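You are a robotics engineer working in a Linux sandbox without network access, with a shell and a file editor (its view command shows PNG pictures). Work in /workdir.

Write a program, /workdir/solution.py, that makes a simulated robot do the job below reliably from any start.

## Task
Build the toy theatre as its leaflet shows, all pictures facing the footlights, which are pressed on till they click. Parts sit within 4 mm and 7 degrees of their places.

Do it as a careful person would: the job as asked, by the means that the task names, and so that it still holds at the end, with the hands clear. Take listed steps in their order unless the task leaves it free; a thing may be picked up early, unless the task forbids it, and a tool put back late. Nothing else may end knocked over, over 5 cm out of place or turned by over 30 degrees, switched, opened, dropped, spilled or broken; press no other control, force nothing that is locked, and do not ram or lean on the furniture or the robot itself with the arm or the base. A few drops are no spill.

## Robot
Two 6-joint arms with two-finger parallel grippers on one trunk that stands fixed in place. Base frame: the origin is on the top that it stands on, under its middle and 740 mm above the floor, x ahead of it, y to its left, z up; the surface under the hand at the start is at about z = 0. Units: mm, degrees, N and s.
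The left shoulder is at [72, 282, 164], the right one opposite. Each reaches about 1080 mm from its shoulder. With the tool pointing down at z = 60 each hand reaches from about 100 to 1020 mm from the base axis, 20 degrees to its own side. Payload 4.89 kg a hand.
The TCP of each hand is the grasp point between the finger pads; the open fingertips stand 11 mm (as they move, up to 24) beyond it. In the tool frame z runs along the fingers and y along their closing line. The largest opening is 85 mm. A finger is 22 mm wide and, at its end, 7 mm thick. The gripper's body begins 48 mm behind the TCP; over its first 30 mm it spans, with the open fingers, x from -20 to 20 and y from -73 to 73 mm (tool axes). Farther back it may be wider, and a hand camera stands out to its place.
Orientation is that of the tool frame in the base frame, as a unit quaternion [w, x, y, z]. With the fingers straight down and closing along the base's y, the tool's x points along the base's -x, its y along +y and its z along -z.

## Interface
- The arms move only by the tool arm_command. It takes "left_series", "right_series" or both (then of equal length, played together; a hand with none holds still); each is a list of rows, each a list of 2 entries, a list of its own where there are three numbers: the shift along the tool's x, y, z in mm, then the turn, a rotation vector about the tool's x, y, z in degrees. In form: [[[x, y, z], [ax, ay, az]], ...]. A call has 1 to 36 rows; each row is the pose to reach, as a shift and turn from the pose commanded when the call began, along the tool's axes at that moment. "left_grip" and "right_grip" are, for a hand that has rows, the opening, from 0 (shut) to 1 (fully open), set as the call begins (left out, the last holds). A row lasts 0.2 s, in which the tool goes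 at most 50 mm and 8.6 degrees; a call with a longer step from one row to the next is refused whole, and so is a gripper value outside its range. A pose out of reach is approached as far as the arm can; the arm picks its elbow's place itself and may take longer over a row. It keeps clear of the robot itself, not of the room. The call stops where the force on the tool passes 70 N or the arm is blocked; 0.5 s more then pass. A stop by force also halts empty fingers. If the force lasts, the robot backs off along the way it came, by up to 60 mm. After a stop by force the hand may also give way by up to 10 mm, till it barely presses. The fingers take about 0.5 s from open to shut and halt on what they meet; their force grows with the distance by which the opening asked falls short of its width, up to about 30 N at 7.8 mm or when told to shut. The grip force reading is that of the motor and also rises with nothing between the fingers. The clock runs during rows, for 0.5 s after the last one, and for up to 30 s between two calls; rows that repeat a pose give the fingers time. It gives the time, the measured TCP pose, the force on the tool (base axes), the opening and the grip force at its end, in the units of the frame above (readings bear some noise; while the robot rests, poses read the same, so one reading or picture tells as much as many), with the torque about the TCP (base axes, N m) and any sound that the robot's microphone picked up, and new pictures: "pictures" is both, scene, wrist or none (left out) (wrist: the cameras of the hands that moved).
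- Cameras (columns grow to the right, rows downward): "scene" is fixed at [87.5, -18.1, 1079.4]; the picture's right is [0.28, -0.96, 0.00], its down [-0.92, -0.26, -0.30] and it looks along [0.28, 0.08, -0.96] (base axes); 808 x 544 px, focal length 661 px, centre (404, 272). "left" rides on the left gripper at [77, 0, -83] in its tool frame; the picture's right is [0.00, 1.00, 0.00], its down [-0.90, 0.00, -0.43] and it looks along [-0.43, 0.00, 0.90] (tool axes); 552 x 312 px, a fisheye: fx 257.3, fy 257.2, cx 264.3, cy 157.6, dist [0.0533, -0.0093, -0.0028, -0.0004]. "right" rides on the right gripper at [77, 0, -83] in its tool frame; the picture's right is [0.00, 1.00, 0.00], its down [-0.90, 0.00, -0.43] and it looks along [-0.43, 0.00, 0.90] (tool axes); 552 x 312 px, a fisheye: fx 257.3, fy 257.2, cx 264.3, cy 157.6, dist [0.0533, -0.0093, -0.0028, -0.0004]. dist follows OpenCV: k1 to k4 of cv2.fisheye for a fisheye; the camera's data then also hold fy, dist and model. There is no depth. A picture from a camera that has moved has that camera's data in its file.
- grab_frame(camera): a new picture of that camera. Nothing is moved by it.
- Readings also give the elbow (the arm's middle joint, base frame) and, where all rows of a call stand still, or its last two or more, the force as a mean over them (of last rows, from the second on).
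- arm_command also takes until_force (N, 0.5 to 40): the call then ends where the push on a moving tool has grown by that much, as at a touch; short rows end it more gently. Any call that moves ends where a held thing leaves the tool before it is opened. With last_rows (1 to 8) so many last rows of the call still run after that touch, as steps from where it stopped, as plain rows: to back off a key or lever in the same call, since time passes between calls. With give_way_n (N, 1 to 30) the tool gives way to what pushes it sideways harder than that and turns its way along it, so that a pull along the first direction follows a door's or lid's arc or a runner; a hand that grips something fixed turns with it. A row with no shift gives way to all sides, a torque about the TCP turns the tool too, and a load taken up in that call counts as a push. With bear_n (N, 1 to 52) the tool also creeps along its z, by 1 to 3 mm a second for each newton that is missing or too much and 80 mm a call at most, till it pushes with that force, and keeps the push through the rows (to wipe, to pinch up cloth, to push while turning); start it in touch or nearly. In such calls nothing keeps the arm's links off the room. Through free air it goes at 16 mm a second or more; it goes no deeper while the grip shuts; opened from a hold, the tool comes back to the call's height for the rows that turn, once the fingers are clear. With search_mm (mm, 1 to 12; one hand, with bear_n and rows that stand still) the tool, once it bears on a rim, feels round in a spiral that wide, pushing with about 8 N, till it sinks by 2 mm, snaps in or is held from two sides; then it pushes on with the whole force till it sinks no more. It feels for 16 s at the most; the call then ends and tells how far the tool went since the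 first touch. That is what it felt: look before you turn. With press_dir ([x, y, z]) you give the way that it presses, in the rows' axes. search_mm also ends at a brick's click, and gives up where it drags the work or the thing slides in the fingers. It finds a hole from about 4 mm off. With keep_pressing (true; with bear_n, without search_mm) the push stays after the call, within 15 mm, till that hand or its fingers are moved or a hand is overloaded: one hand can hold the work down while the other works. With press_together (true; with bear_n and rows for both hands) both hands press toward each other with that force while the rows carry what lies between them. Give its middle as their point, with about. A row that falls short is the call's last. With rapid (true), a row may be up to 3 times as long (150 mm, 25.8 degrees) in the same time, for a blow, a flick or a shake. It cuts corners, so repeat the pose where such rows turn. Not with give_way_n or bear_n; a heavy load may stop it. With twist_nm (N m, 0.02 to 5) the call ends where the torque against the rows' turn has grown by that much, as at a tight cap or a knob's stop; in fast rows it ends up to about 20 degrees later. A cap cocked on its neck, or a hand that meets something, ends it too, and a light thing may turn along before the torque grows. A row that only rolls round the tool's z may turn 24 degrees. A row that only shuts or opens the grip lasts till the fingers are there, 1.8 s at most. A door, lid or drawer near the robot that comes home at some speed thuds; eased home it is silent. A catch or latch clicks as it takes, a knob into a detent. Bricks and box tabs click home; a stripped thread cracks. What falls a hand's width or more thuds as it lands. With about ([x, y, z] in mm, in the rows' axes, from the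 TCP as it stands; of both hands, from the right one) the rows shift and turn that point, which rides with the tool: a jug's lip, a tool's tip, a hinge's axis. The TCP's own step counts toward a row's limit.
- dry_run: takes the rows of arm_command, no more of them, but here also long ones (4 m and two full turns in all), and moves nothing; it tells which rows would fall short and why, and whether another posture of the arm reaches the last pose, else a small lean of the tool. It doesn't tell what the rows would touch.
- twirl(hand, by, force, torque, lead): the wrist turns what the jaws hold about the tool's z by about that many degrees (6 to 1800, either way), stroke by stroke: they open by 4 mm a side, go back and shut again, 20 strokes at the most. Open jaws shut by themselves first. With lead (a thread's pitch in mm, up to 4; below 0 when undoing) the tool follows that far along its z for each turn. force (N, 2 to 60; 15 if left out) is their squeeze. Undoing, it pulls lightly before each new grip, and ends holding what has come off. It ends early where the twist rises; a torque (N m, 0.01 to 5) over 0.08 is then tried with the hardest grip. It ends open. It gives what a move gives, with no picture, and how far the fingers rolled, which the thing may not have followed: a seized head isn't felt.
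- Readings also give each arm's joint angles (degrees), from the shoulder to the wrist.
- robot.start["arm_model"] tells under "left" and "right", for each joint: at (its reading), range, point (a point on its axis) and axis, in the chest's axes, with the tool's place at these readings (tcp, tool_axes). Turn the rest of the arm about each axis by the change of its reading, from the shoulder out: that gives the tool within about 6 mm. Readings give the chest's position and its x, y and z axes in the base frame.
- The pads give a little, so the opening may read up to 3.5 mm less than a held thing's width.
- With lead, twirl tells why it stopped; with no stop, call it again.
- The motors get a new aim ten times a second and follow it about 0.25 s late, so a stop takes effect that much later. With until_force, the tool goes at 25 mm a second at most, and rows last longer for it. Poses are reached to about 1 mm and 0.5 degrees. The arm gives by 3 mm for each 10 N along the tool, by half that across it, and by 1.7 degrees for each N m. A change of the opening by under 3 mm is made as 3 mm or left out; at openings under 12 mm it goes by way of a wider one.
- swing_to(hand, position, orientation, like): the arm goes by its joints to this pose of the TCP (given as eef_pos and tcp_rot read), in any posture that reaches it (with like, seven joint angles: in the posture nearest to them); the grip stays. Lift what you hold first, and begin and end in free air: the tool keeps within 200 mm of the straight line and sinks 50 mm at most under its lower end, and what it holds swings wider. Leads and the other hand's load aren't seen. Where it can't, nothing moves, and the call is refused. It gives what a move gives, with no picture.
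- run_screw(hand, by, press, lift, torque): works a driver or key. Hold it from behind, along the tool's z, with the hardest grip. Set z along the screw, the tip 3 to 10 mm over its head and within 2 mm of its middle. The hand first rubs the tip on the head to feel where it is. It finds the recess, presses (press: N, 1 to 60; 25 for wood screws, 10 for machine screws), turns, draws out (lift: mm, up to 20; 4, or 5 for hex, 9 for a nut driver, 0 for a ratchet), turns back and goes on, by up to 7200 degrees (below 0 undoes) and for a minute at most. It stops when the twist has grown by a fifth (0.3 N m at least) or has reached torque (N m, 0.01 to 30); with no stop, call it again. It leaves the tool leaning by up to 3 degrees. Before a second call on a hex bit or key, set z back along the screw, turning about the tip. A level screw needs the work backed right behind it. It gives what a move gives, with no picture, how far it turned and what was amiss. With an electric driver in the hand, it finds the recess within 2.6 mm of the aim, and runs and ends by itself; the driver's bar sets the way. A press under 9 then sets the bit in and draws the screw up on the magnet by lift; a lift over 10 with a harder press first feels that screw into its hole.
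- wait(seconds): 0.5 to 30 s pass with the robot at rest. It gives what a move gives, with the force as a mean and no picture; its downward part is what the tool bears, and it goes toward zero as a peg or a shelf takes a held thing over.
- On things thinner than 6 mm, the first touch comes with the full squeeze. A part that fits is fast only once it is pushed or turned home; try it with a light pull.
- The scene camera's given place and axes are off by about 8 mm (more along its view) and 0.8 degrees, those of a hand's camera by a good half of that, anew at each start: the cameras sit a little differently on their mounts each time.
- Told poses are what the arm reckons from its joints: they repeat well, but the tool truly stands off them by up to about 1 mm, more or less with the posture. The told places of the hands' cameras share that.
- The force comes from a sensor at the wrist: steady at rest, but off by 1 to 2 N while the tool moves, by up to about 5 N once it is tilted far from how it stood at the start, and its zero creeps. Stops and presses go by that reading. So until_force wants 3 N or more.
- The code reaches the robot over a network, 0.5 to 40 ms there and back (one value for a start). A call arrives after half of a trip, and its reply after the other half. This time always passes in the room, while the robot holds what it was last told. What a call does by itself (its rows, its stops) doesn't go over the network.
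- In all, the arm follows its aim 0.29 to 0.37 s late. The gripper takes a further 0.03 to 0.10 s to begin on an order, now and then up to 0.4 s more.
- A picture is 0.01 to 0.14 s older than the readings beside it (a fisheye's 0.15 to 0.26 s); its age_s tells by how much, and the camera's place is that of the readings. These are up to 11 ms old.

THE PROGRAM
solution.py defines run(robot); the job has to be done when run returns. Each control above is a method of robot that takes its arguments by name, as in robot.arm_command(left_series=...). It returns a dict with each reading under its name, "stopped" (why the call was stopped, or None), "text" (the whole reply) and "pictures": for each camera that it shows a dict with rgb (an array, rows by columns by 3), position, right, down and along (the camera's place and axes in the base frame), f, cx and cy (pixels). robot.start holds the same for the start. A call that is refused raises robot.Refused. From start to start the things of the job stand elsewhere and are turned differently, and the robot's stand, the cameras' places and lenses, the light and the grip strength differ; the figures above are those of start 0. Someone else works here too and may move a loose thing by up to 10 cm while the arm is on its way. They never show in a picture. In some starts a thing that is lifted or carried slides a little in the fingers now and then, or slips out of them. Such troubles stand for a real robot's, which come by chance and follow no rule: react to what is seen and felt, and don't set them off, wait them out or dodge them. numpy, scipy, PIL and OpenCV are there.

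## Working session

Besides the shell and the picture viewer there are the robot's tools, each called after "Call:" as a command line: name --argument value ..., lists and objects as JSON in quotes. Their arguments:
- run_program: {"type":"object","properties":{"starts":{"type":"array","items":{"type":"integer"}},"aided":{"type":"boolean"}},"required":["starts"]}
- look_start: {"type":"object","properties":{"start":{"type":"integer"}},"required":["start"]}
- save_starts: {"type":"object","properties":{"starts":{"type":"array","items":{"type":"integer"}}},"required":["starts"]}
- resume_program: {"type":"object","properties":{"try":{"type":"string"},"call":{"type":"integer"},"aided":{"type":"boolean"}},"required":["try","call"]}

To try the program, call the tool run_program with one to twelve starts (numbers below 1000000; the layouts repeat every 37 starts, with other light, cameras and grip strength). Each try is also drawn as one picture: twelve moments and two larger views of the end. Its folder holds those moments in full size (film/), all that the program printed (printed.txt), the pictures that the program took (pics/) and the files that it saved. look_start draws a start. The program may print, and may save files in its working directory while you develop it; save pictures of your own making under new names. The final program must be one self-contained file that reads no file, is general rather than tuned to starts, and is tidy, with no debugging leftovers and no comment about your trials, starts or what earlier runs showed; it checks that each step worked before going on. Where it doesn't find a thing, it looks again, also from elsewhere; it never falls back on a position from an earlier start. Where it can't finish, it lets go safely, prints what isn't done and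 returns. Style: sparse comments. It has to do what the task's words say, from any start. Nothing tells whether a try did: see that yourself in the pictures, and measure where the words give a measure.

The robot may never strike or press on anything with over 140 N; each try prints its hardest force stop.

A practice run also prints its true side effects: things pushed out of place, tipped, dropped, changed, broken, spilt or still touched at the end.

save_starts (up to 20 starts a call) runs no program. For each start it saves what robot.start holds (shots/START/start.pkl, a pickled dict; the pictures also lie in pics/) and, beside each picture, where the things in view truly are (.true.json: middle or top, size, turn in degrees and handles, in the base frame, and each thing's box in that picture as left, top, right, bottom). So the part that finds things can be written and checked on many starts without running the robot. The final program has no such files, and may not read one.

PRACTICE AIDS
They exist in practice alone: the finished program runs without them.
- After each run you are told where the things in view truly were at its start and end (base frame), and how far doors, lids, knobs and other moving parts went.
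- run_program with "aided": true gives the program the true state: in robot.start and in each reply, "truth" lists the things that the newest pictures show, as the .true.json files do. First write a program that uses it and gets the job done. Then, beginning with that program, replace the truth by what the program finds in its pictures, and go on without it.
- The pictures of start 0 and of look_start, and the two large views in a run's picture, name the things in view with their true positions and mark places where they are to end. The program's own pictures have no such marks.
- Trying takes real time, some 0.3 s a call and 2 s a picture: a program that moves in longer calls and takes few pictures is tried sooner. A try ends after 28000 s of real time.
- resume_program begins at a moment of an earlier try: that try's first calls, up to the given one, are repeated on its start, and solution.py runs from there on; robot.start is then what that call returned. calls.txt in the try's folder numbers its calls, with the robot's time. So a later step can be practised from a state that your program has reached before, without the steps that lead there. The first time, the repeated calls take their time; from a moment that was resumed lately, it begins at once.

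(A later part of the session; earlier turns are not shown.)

View /workdir/tmp/m0.png

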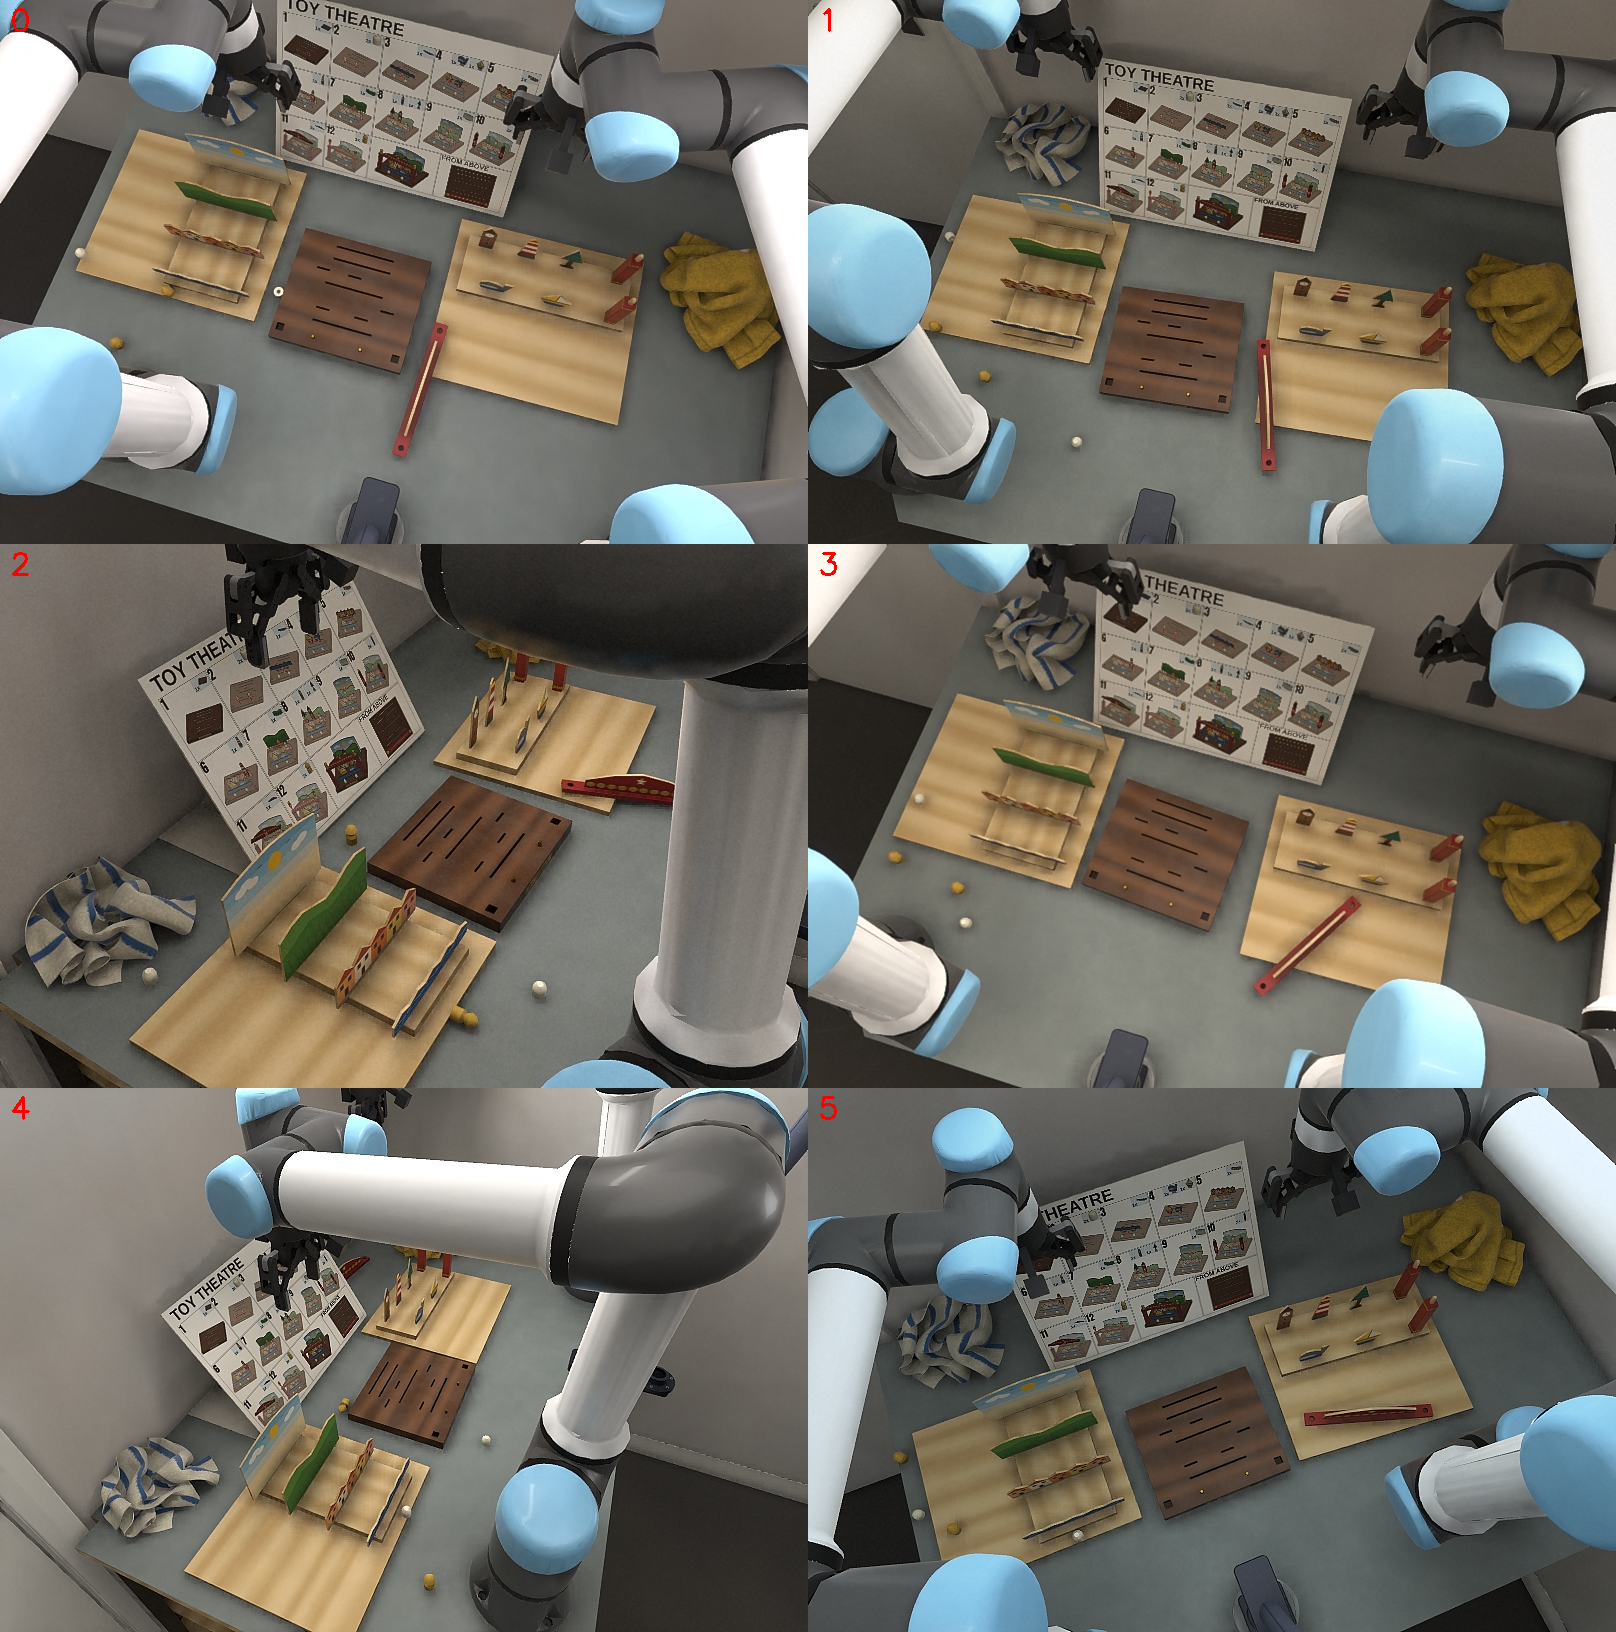

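View /workdir/tmp/m1.png

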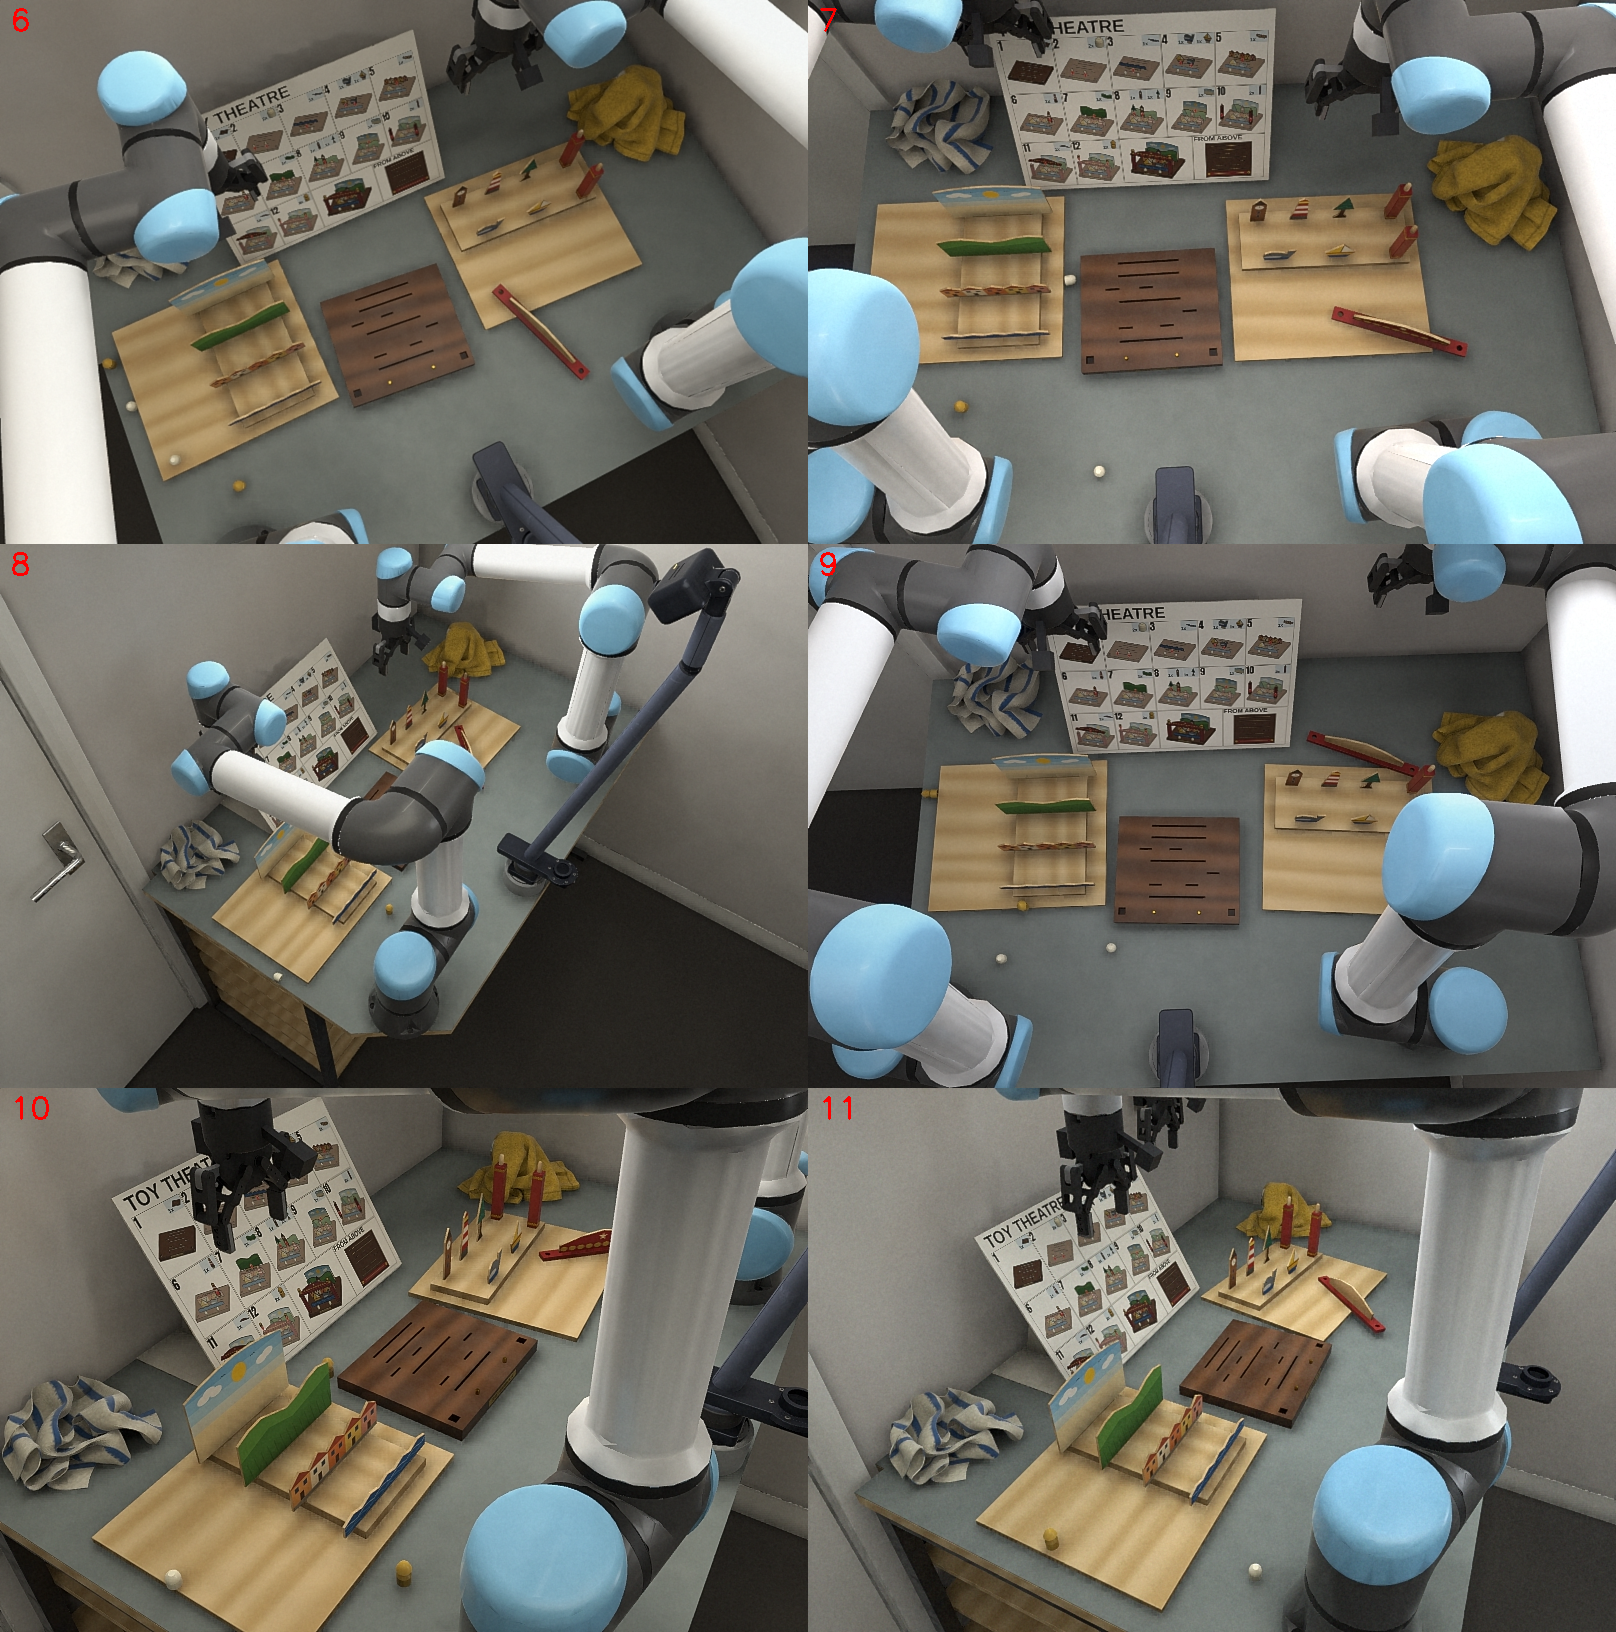

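View /workdir/tmp/m2.png

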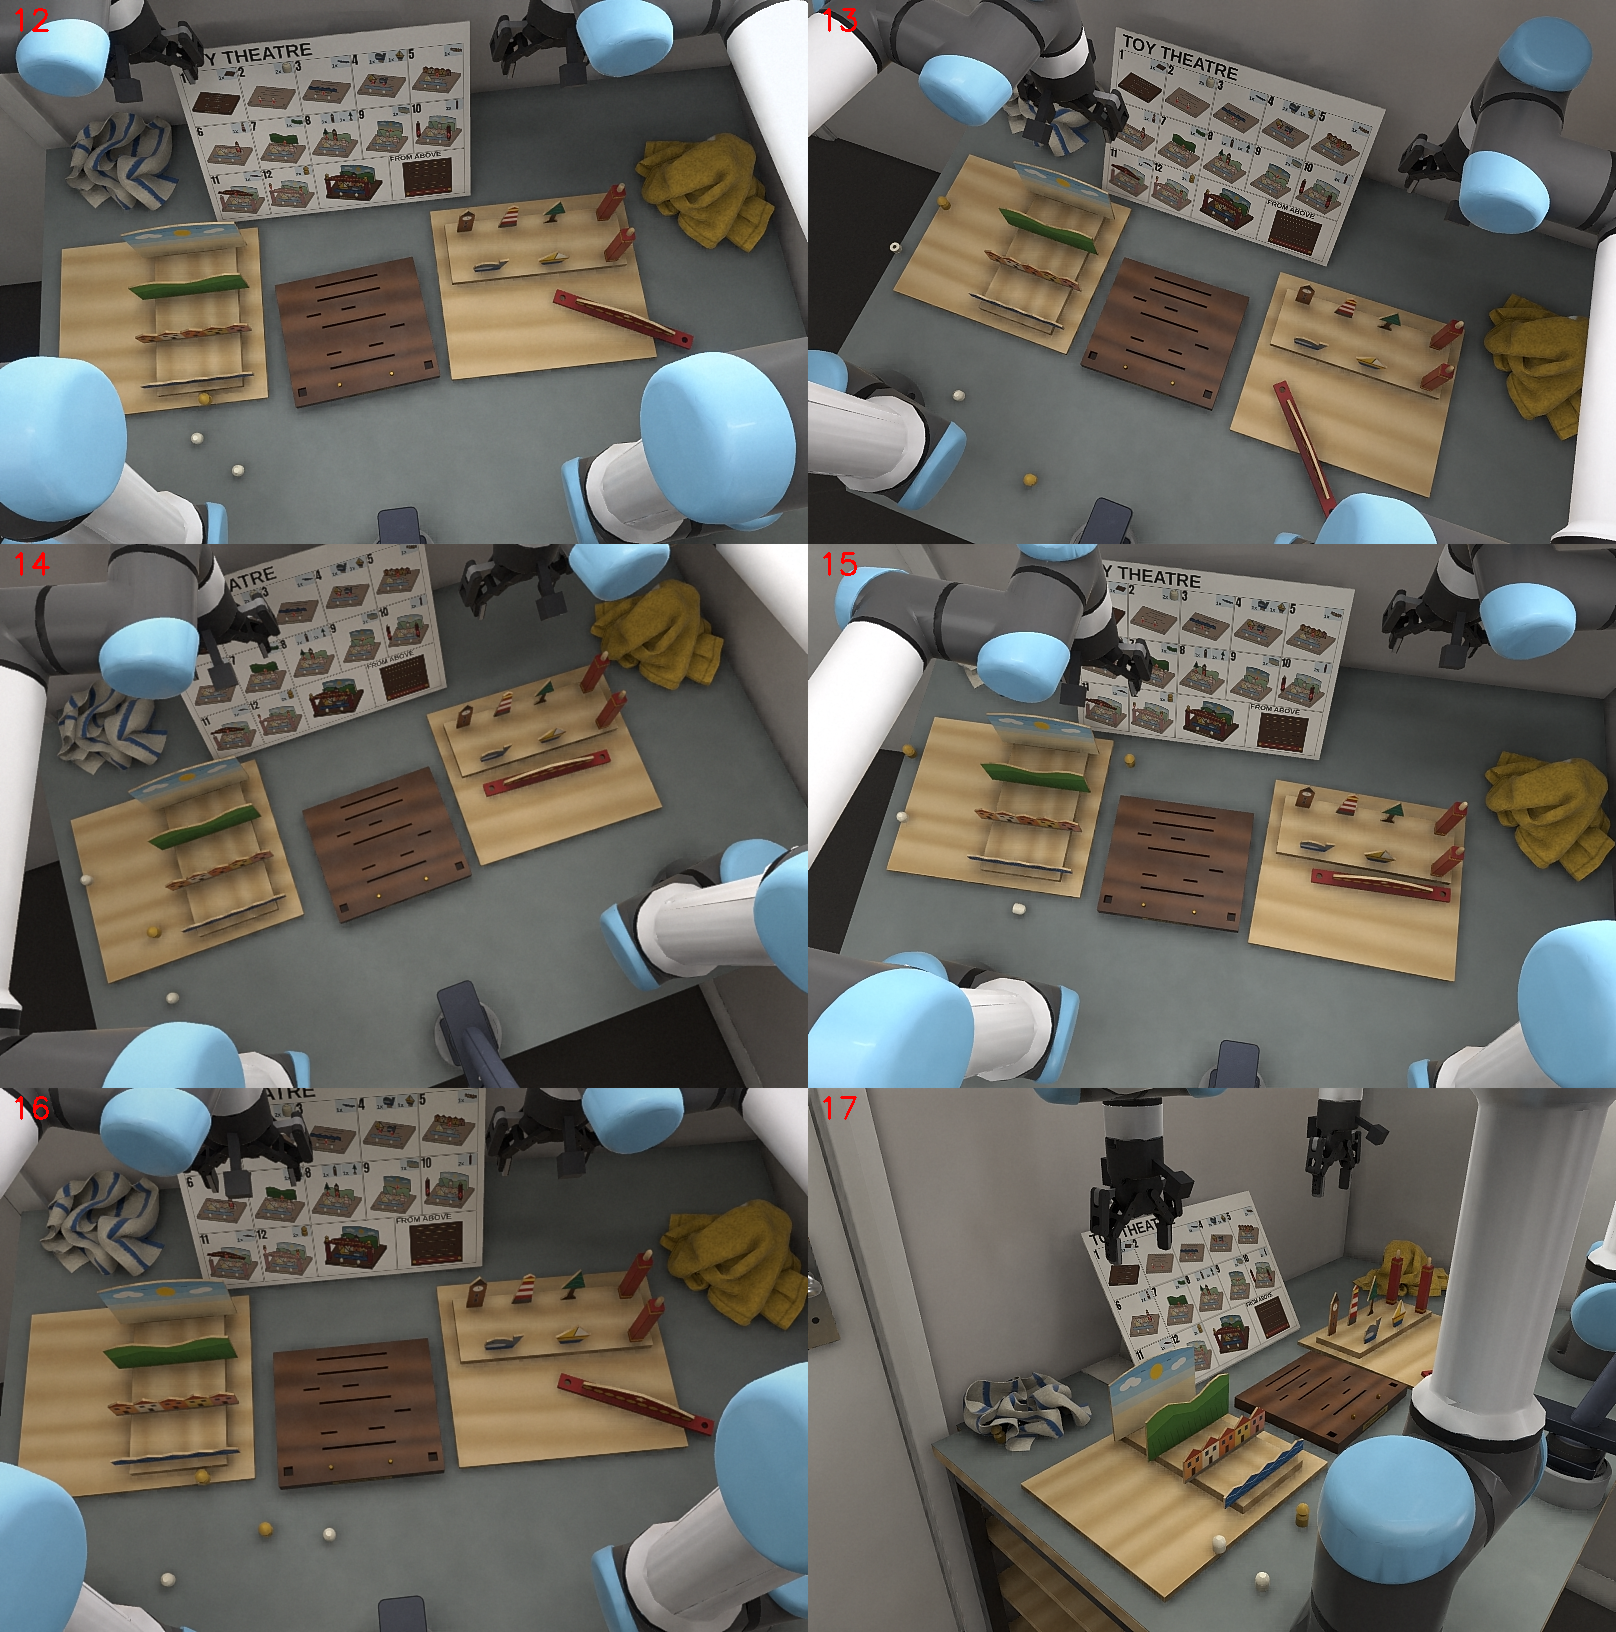

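View /workdir/tmp/m3.png

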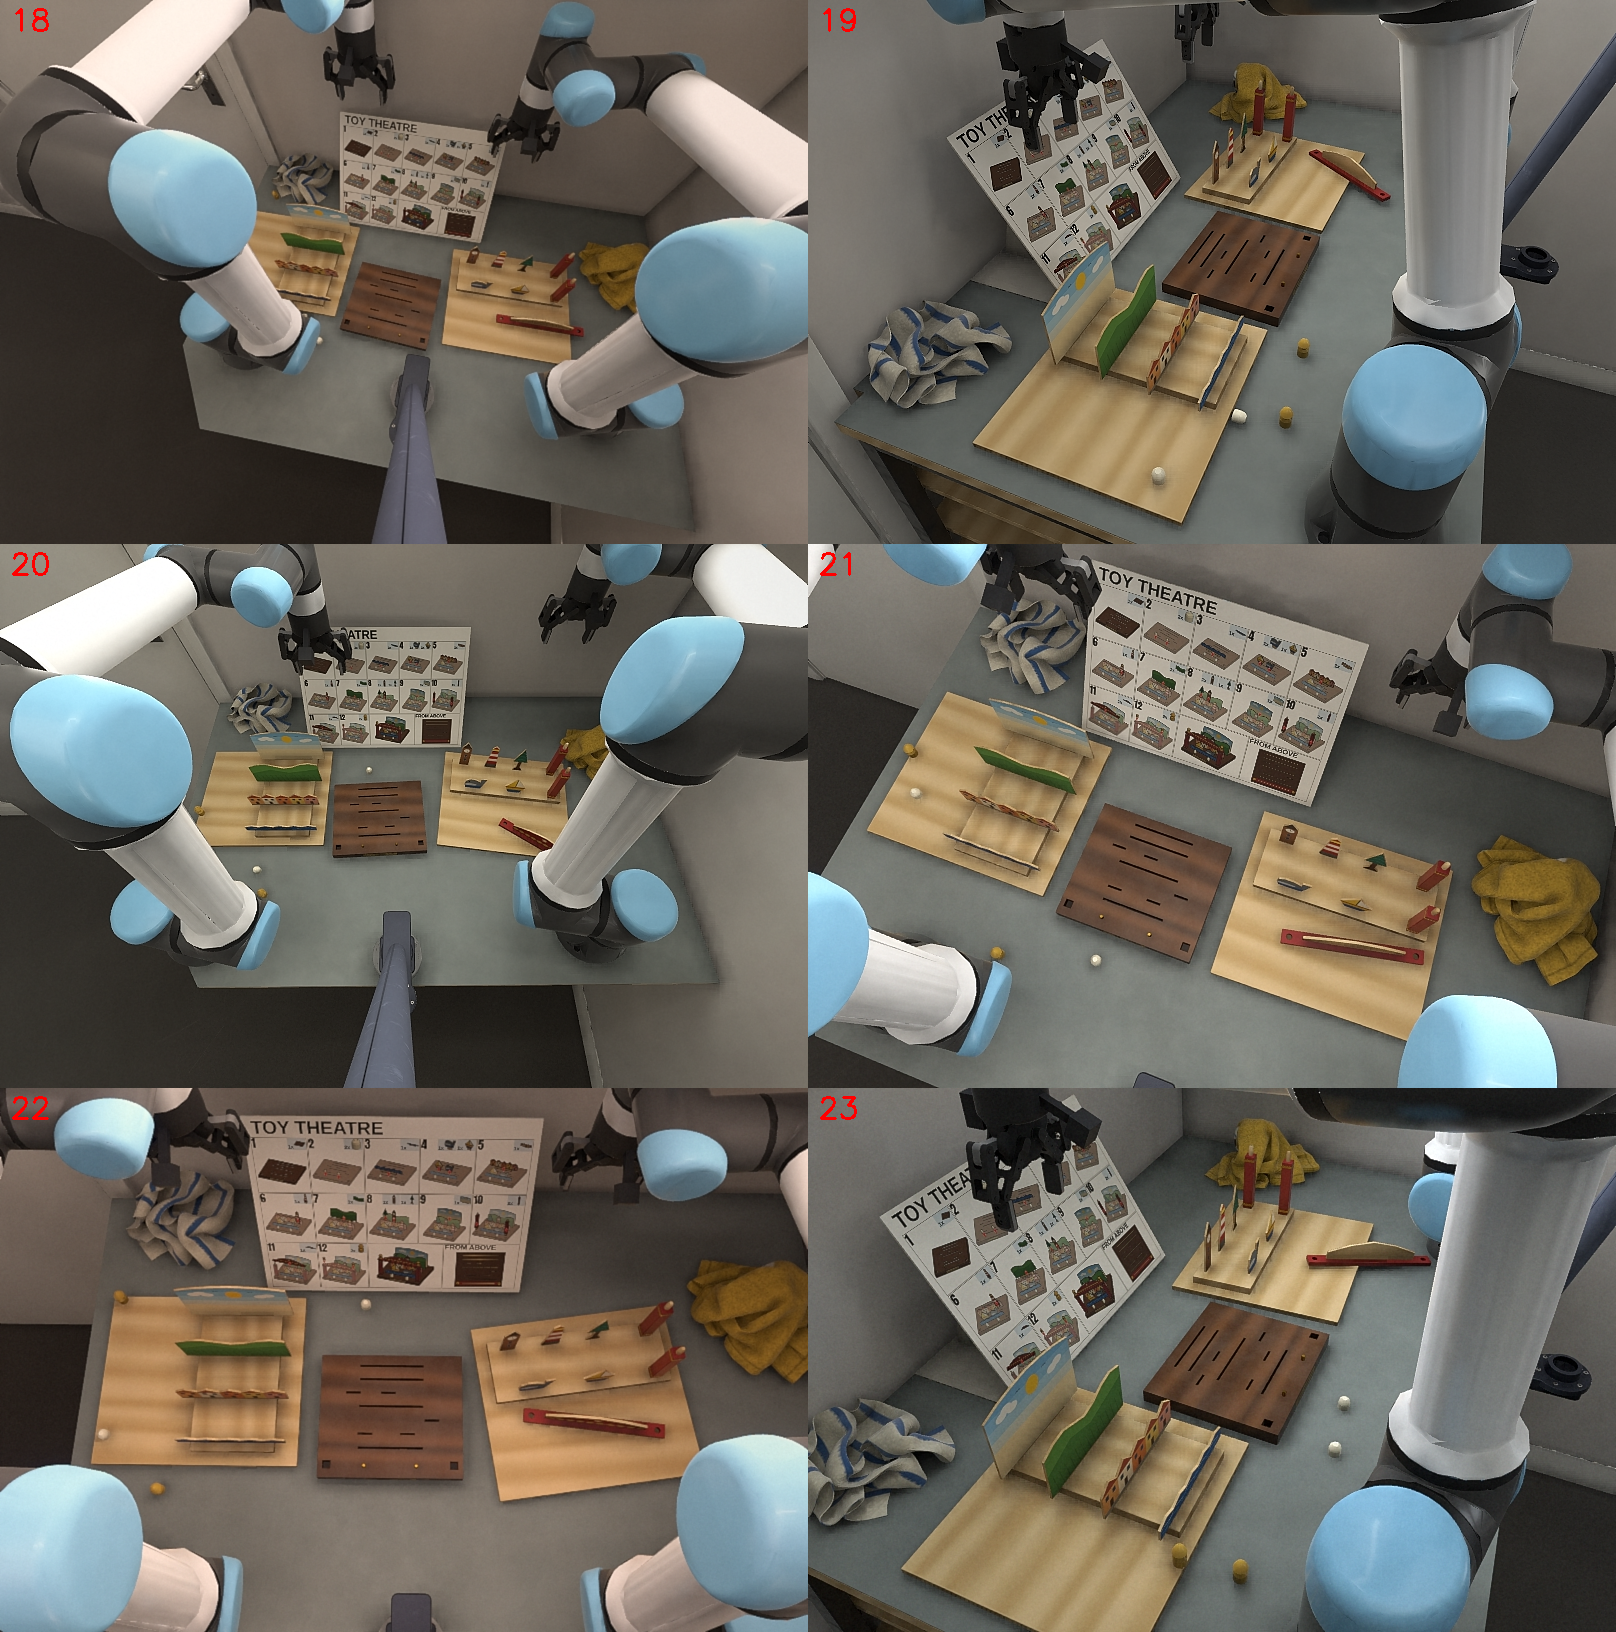

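View /workdir/tmp/m4.png

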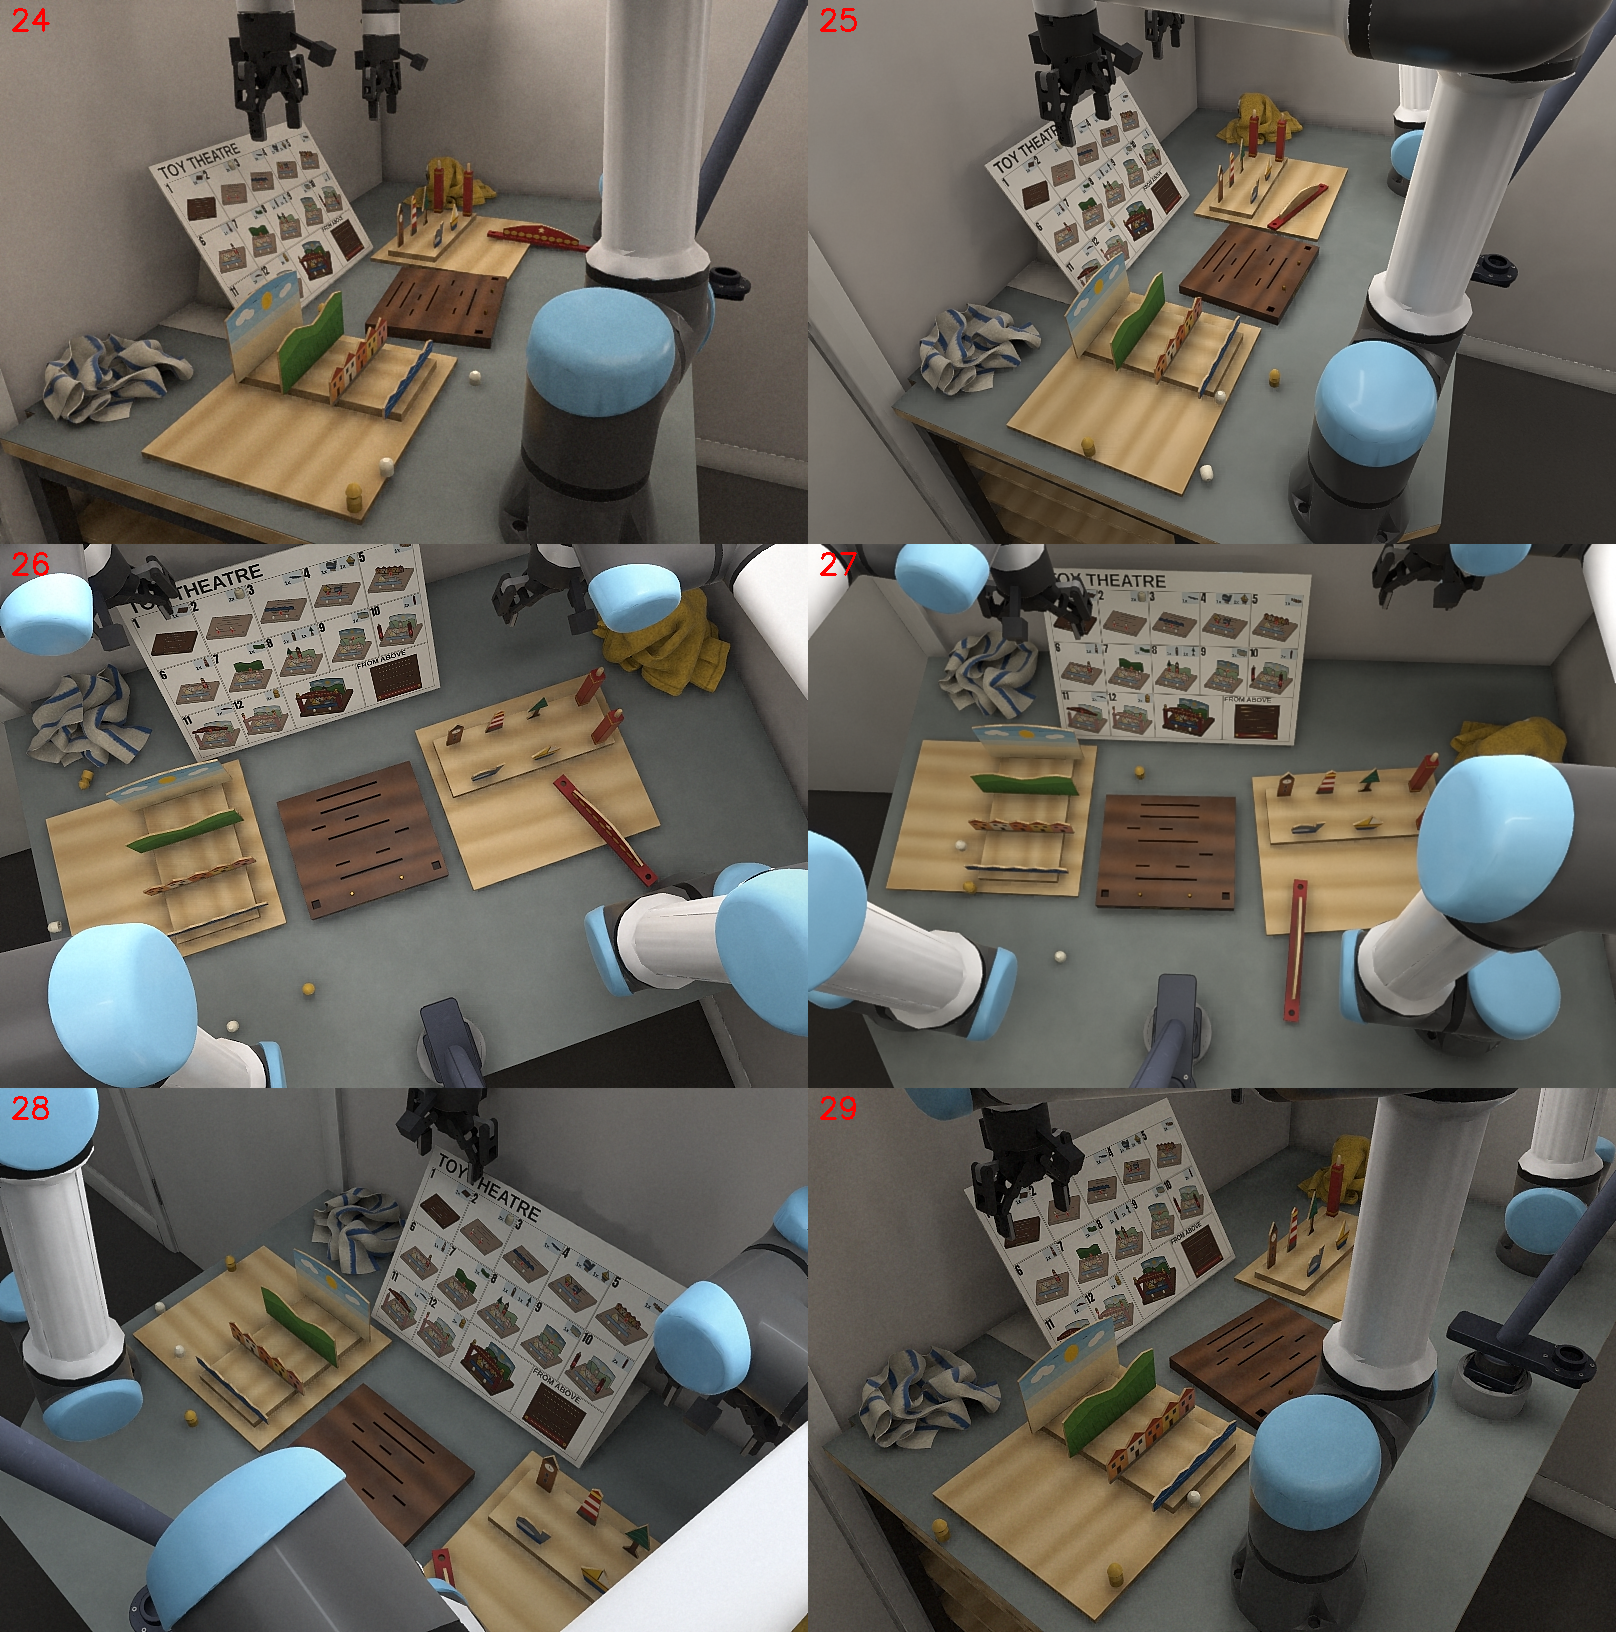

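View /workdir/tmp/m5.png

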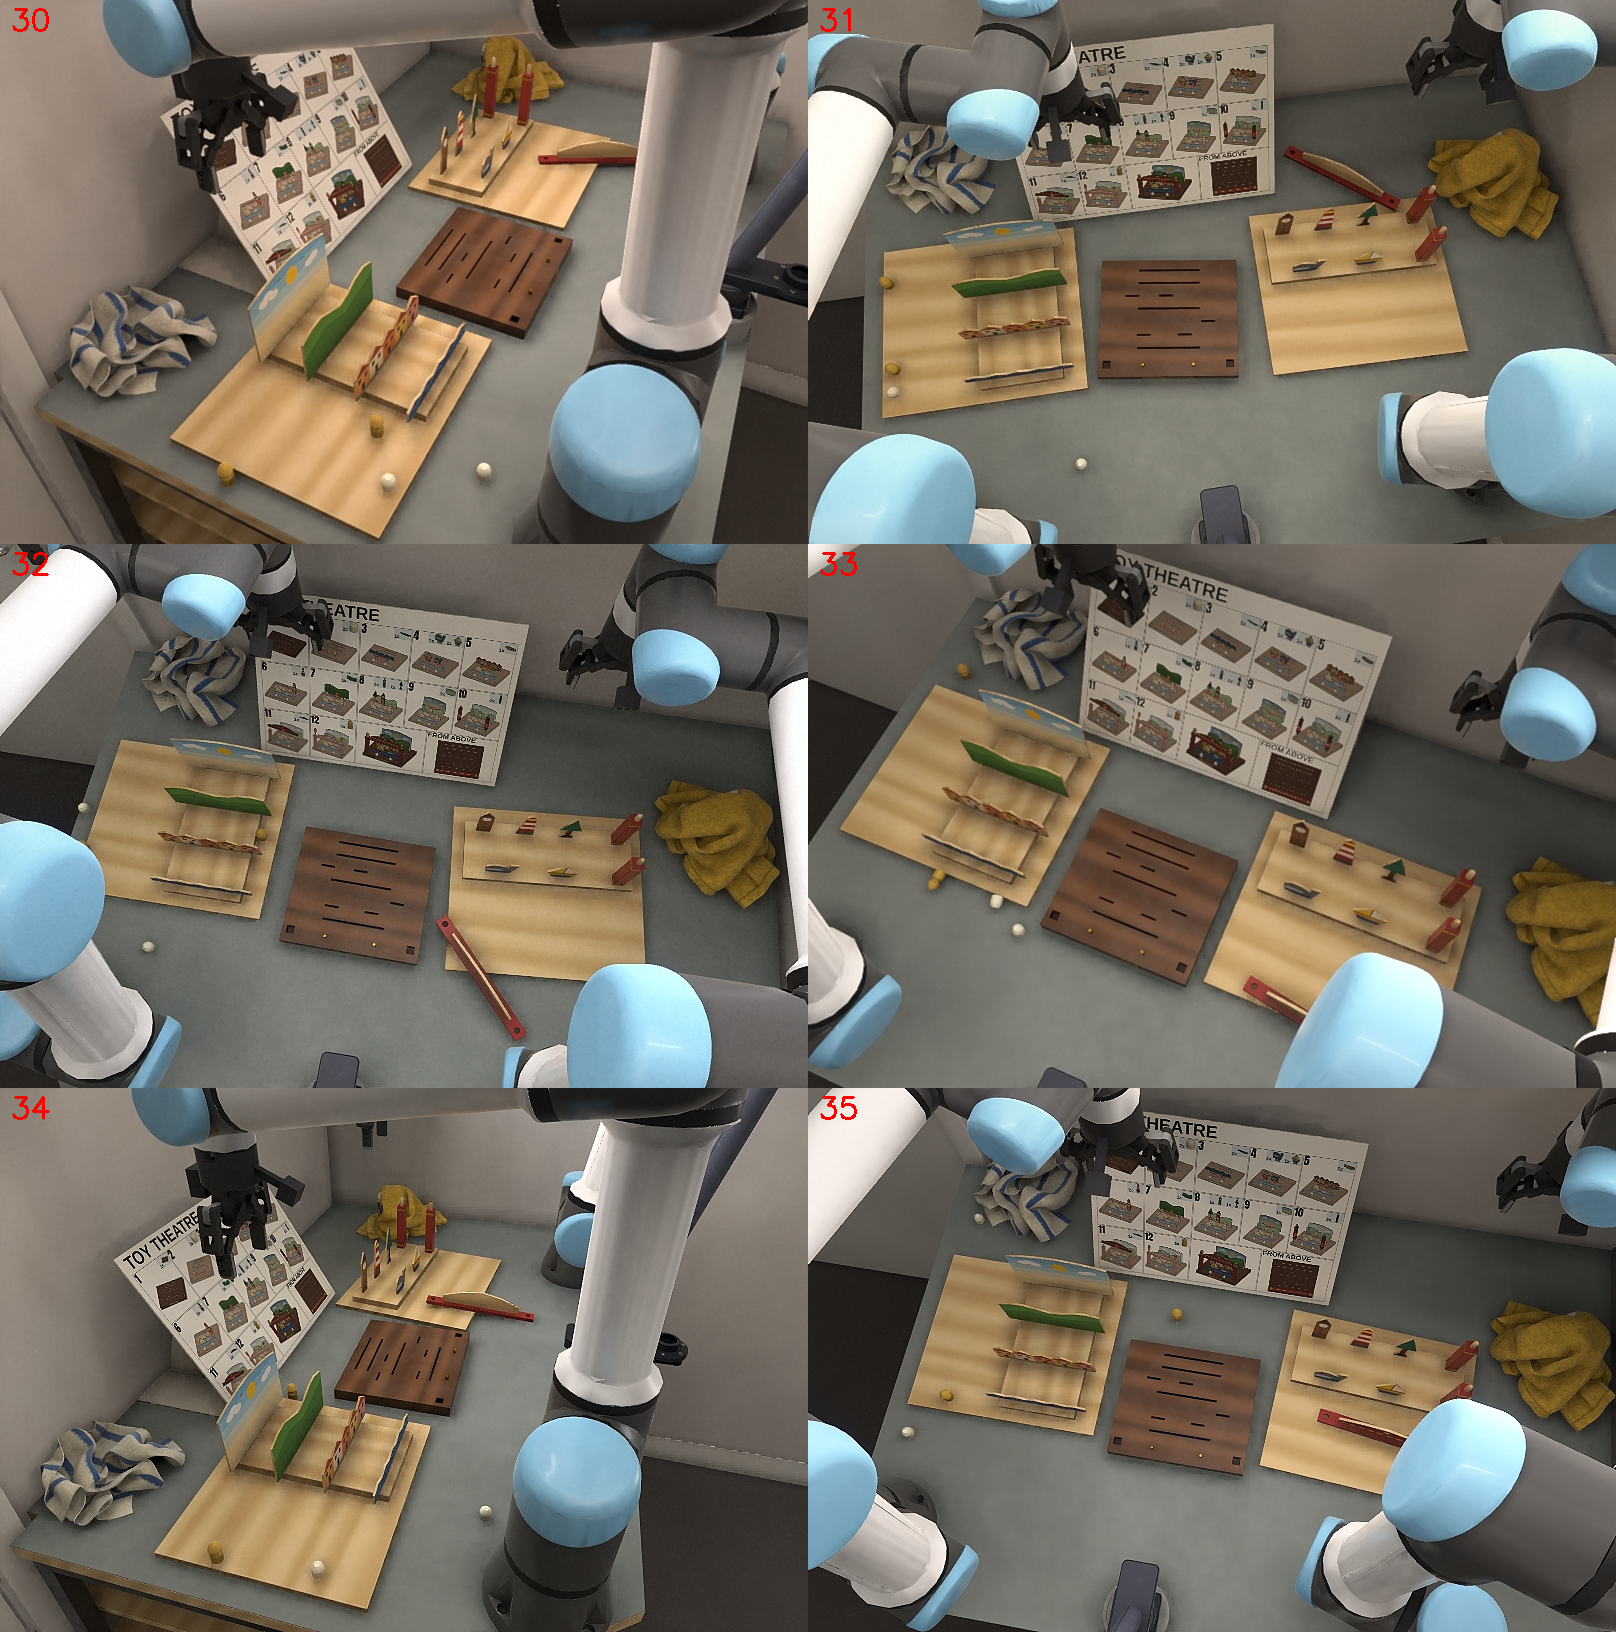

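```bash
cd /workdir; python3 - <<'E'
import pickle,json,numpy as np
for s in range(37):
    st=pickle.load(open(f'shots/{s}/start.pkl','rb'))
    t={x['name']:x for x in json.load(open(f'shots/{s}/pics/000_scene.true.json'))['things']}
    def f(n):
        x=t.get(n)
        return '-' if x is None else f"{x['centre'][0]:.0f},{x['centre'][1]:.0f},y{x['yaw']:.0f},t{x['tilt']}"
    p=st['pictures']
    print(s,st['left_eef_pos'],st['right_eef_pos'],st['arm_model']['left']['point'][0][:2],p['left']['rgb'].shape[:2],p['left']['f'],p['right']['f'],p['left']['cx'],f('waves panel'),f('sky panel'),f('clock tower figure'))
E
```

```text
0 [533.0, 325.5, 244.6] [552.2, -103.1, 289.2] [60.0, 420.0] (312, 552) 257.3 257.3 264.3 291,379,y-90,t0 503,379,y-90,t2 484,-58,y-89,t0
1 [661.8, 292.6, 271.5] [607.2, -251.2, 308.9] [60.0, 420.0] (312, 552) 257.3 257.3 264.3 291,279,y-90,t0 503,279,y-90,t2 453,-161,y-87,t0
2 [550.9, 107.3, 317.2] [618.9, -387.1, 256.6] [60.0, 420.0] (312, 552) 257.3 257.3 264.3 291,229,y-90,t0 503,229,y-90,t2 455,-206,y-86,t0
3 [587.5, 200.5, 333.3] [623.8, -295.0, 320.1] [60.0, 420.0] (312, 552) 257.3 257.3 264.3 291,279,y-90,t0 503,279,y-90,t2 469,-161,y-88,t0
4 [512.6, 227.5, 293.1] [610.3, -247.9, 348.3] [60.0, 420.0] (312, 552) 257.3 257.3 264.3 291,379,y-90,t0 503,379,y-90,t2 491,-61,y-90,t0
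5 [543.5, 139.3, 264.8] [495.6, -262.8, 292.0] [60.0, 420.0] (312, 552) 257.3 257.3 264.3 241,229,y-90,t0 453,229,y-90,t2 426,-218,y-95,t0
6 [522.0, 206.3, 312.0] [559.0, -237.6, 290.4] [60.0, 420.0] (312, 552) 257.3 257.3 264.3 291,279,y-90,t0 503,279,y-90,t2 483,-168,y-93,t0
7 [651.4, 213.2, 264.9] [497.4, -260.0, 328.2] [60.0, 420.0] (312, 552) 257.3 257.3 264.3 291,279,y-90,t0 503,279,y-90,t2 470,-149,y-90,t0
8 [582.5, 297.3, 283.7] [520.0, -210.9, 258.4] [60.0, 420.0] (312, 552) 257.3 257.3 264.3 291,279,y-90,t0 503,279,y-90,t2 488,-159,y-93,t0
9 [609.9, 149.8, 295.4] [687.1, -391.5, 279.8] [60.0, 420.0] (312, 552) 257.3 257.3 264.3 291,229,y-90,t0 503,229,y-90,t2 468,-222,y-94,t0
10 [526.9, 192.1, 252.7] [572.4, -237.3, 322.7] [60.0, 420.0] (312, 552) 257.3 257.3 264.3 291,279,y-90,t0 503,279,y-90,t2 453,-155,y-85,t0
11 [541.6, 145.8, 288.3] [688.3, -269.4, 252.1] [60.0, 420.0] (312, 552) 257.3 257.3 264.3 291,279,y-90,t0 503,279,y-90,t2 481,-181,y-98,t0
12 [648.8, 251.7, 289.6] [591.8, -254.0, 313.2] [60.0, 420.0] (312, 552) 257.3 257.3 264.3 291,279,y-90,t0 503,279,y-90,t2 484,-155,y-90,t0
13 [517.3, 217.6, 285.6] [580.1, -282.8, 296.7] [60.0, 420.0] (312, 552) 257.3 257.3 264.3 291,279,y-90,t0 503,279,y-90,t2 470,-156,y-89,t0
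14 [543.3, 140.5, 317.0] [510.1, -234.7, 302.5] [60.0, 420.0] (312, 552) 257.3 257.3 264.3 291,279,y-90,t0 503,279,y-90,t2 467,-172,y-92,t0
15 [500.7, 253.6, 271.3] [606.5, -180.9, 285.1] [60.0, 420.0] (312, 552) 257.3 257.3 264.3 291,379,y-90,t0 503,379,y-90,t2 457,-55,y-92,t0
16 [547.2, 125.3, 275.1] [560.6, -227.6, 242.4] [60.0, 420.0] (312, 552) 257.3 257.3 264.3 291,279,y-90,t0 503,279,y-90,t2 476,-151,y-91,t0
17 [545.7, 256.8, 276.2] [523.4, -201.9, 293.5] [60.0, 420.0] (312, 552) 257.3 257.3 264.3 291,279,y-90,t0 503,279,y-90,t2 467,-160,y-93,t0
18 [560.1, 219.1, 347.4] [541.6, -144.9, 262.1] [60.0, 420.0] (312, 552) 257.3 257.3 264.3 191,329,y-90,t0 403,329,y-90,t2 371,-102,y-89,t0
19 [599.3, 148.7, 253.5] [522.6, -204.5, 264.4] [60.0, 420.0] (312, 552) 257.3 257.3 264.3 291,279,y-90,t0 503,279,y-90,t2 470,-163,y-94,t0
20 [576.9, 168.0, 252.1] [653.5, -387.4, 272.7] [60.0, 420.0] (312, 552) 257.3 257.3 264.3 291,279,y-90,t0 503,279,y-90,t2 482,-176,y-98,t0
21 [562.3, 326.2, 345.8] [646.8, -191.0, 247.5] [60.0, 420.0] (312, 552) 257.3 257.3 264.3 291,379,y-90,t0 503,379,y-90,t2 473,-57,y-89,t0
22 [599.9, 279.3, 307.5] [619.6, -252.7, 243.1] [60.0, 420.0] (312, 552) 257.3 257.3 264.3 291,279,y-90,t0 503,279,y-90,t2 446,-150,y-82,t0
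23 [531.8, 179.4, 290.2] [627.8, -439.0, 322.6] [60.0, 420.0] (312, 552) 257.3 257.3 264.3 291,279,y-90,t0 503,279,y-90,t2 456,-146,y-87,t0
24 [539.9, 152.6, 314.5] [572.0, -291.3, 265.0] [60.0, 420.0] (312, 552) 257.3 257.3 264.3 291,279,y-90,t0 503,279,y-90,t2 485,-165,y-91,t0
25 [519.0, 213.2, 347.7] [660.3, -321.4, 284.1] [60.0, 420.0] (312, 552) 257.3 257.3 264.3 291,279,y-90,t0 503,279,y-90,t2 465,-155,y-90,t0
26 [657.3, 226.2, 281.9] [523.7, -298.9, 247.0] [60.0, 420.0] (312, 552) 257.3 257.3 264.3 291,279,y-90,t0 503,279,y-90,t2 447,-161,y-89,t0
27 [521.2, 207.3, 283.5] [590.4, -324.8, 284.6] [60.0, 420.0] (312, 552) 257.3 257.3 264.3 241,279,y-90,t0 453,279,y-90,t2 394,-156,y-84,t0
28 [576.0, 147.3, 277.3] [444.3, -343.0, 271.0] [60.0, 420.0] (312, 552) 257.3 257.3 264.3 191,229,y-90,t0 403,229,y-90,t2 384,-210,y-89,t0
29 [542.1, 319.2, 251.2] [579.0, -227.6, 251.5] [60.0, 420.0] (312, 552) 257.3 257.3 264.3 238,375,y-90,t0 450,376,y-90,t2 419,-68,y-89,t0
30 [571.5, 268.4, 244.1] [536.9, -312.7, 334.0] [60.0, 420.0] (312, 552) 257.3 257.3 264.3 291,279,y-90,t0 503,279,y-90,t2 480,-154,y-89,t0
31 [544.7, 135.1, 282.5] [529.9, -384.0, 316.6] [60.0, 420.0] (312, 552) 257.3 257.3 264.3 291,279,y-90,t0 503,279,y-90,t2 467,-171,y-91,t0
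32 [634.1, 178.1, 243.8] [602.9, -287.4, 292.6] [60.0, 420.0] (312, 552) 257.3 257.3 264.3 291,279,y-90,t0 503,279,y-90,t2 461,-164,y-86,t0
33 [613.6, 198.4, 252.5] [621.4, -342.6, 245.4] [60.0, 420.0] (312, 552) 257.3 257.3 264.3 291,279,y-90,t0 503,279,y-90,t2 489,-149,y-90,t0
34 [525.7, 195.8, 273.6] [486.9, -279.0, 309.8] [60.0, 420.0] (312, 552) 257.3 257.3 264.3 291,279,y-90,t0 503,279,y-90,t2 484,-175,y-95,t0
35 [552.3, 96.7, 337.0] [631.4, -469.7, 273.8] [60.0, 420.0] (312, 552) 257.3 257.3 264.3 291,229,y-90,t0 503,229,y-90,t2 485,-214,y-94,t0
36 [506.6, 241.7, 333.9] [519.0, -212.5, 324.3] [60.0, 420.0] (312, 552) 257.3 257.3 264.3 291,379,y-90,t0 503,379,y-90,t2 457,-69,y-92,t0
```

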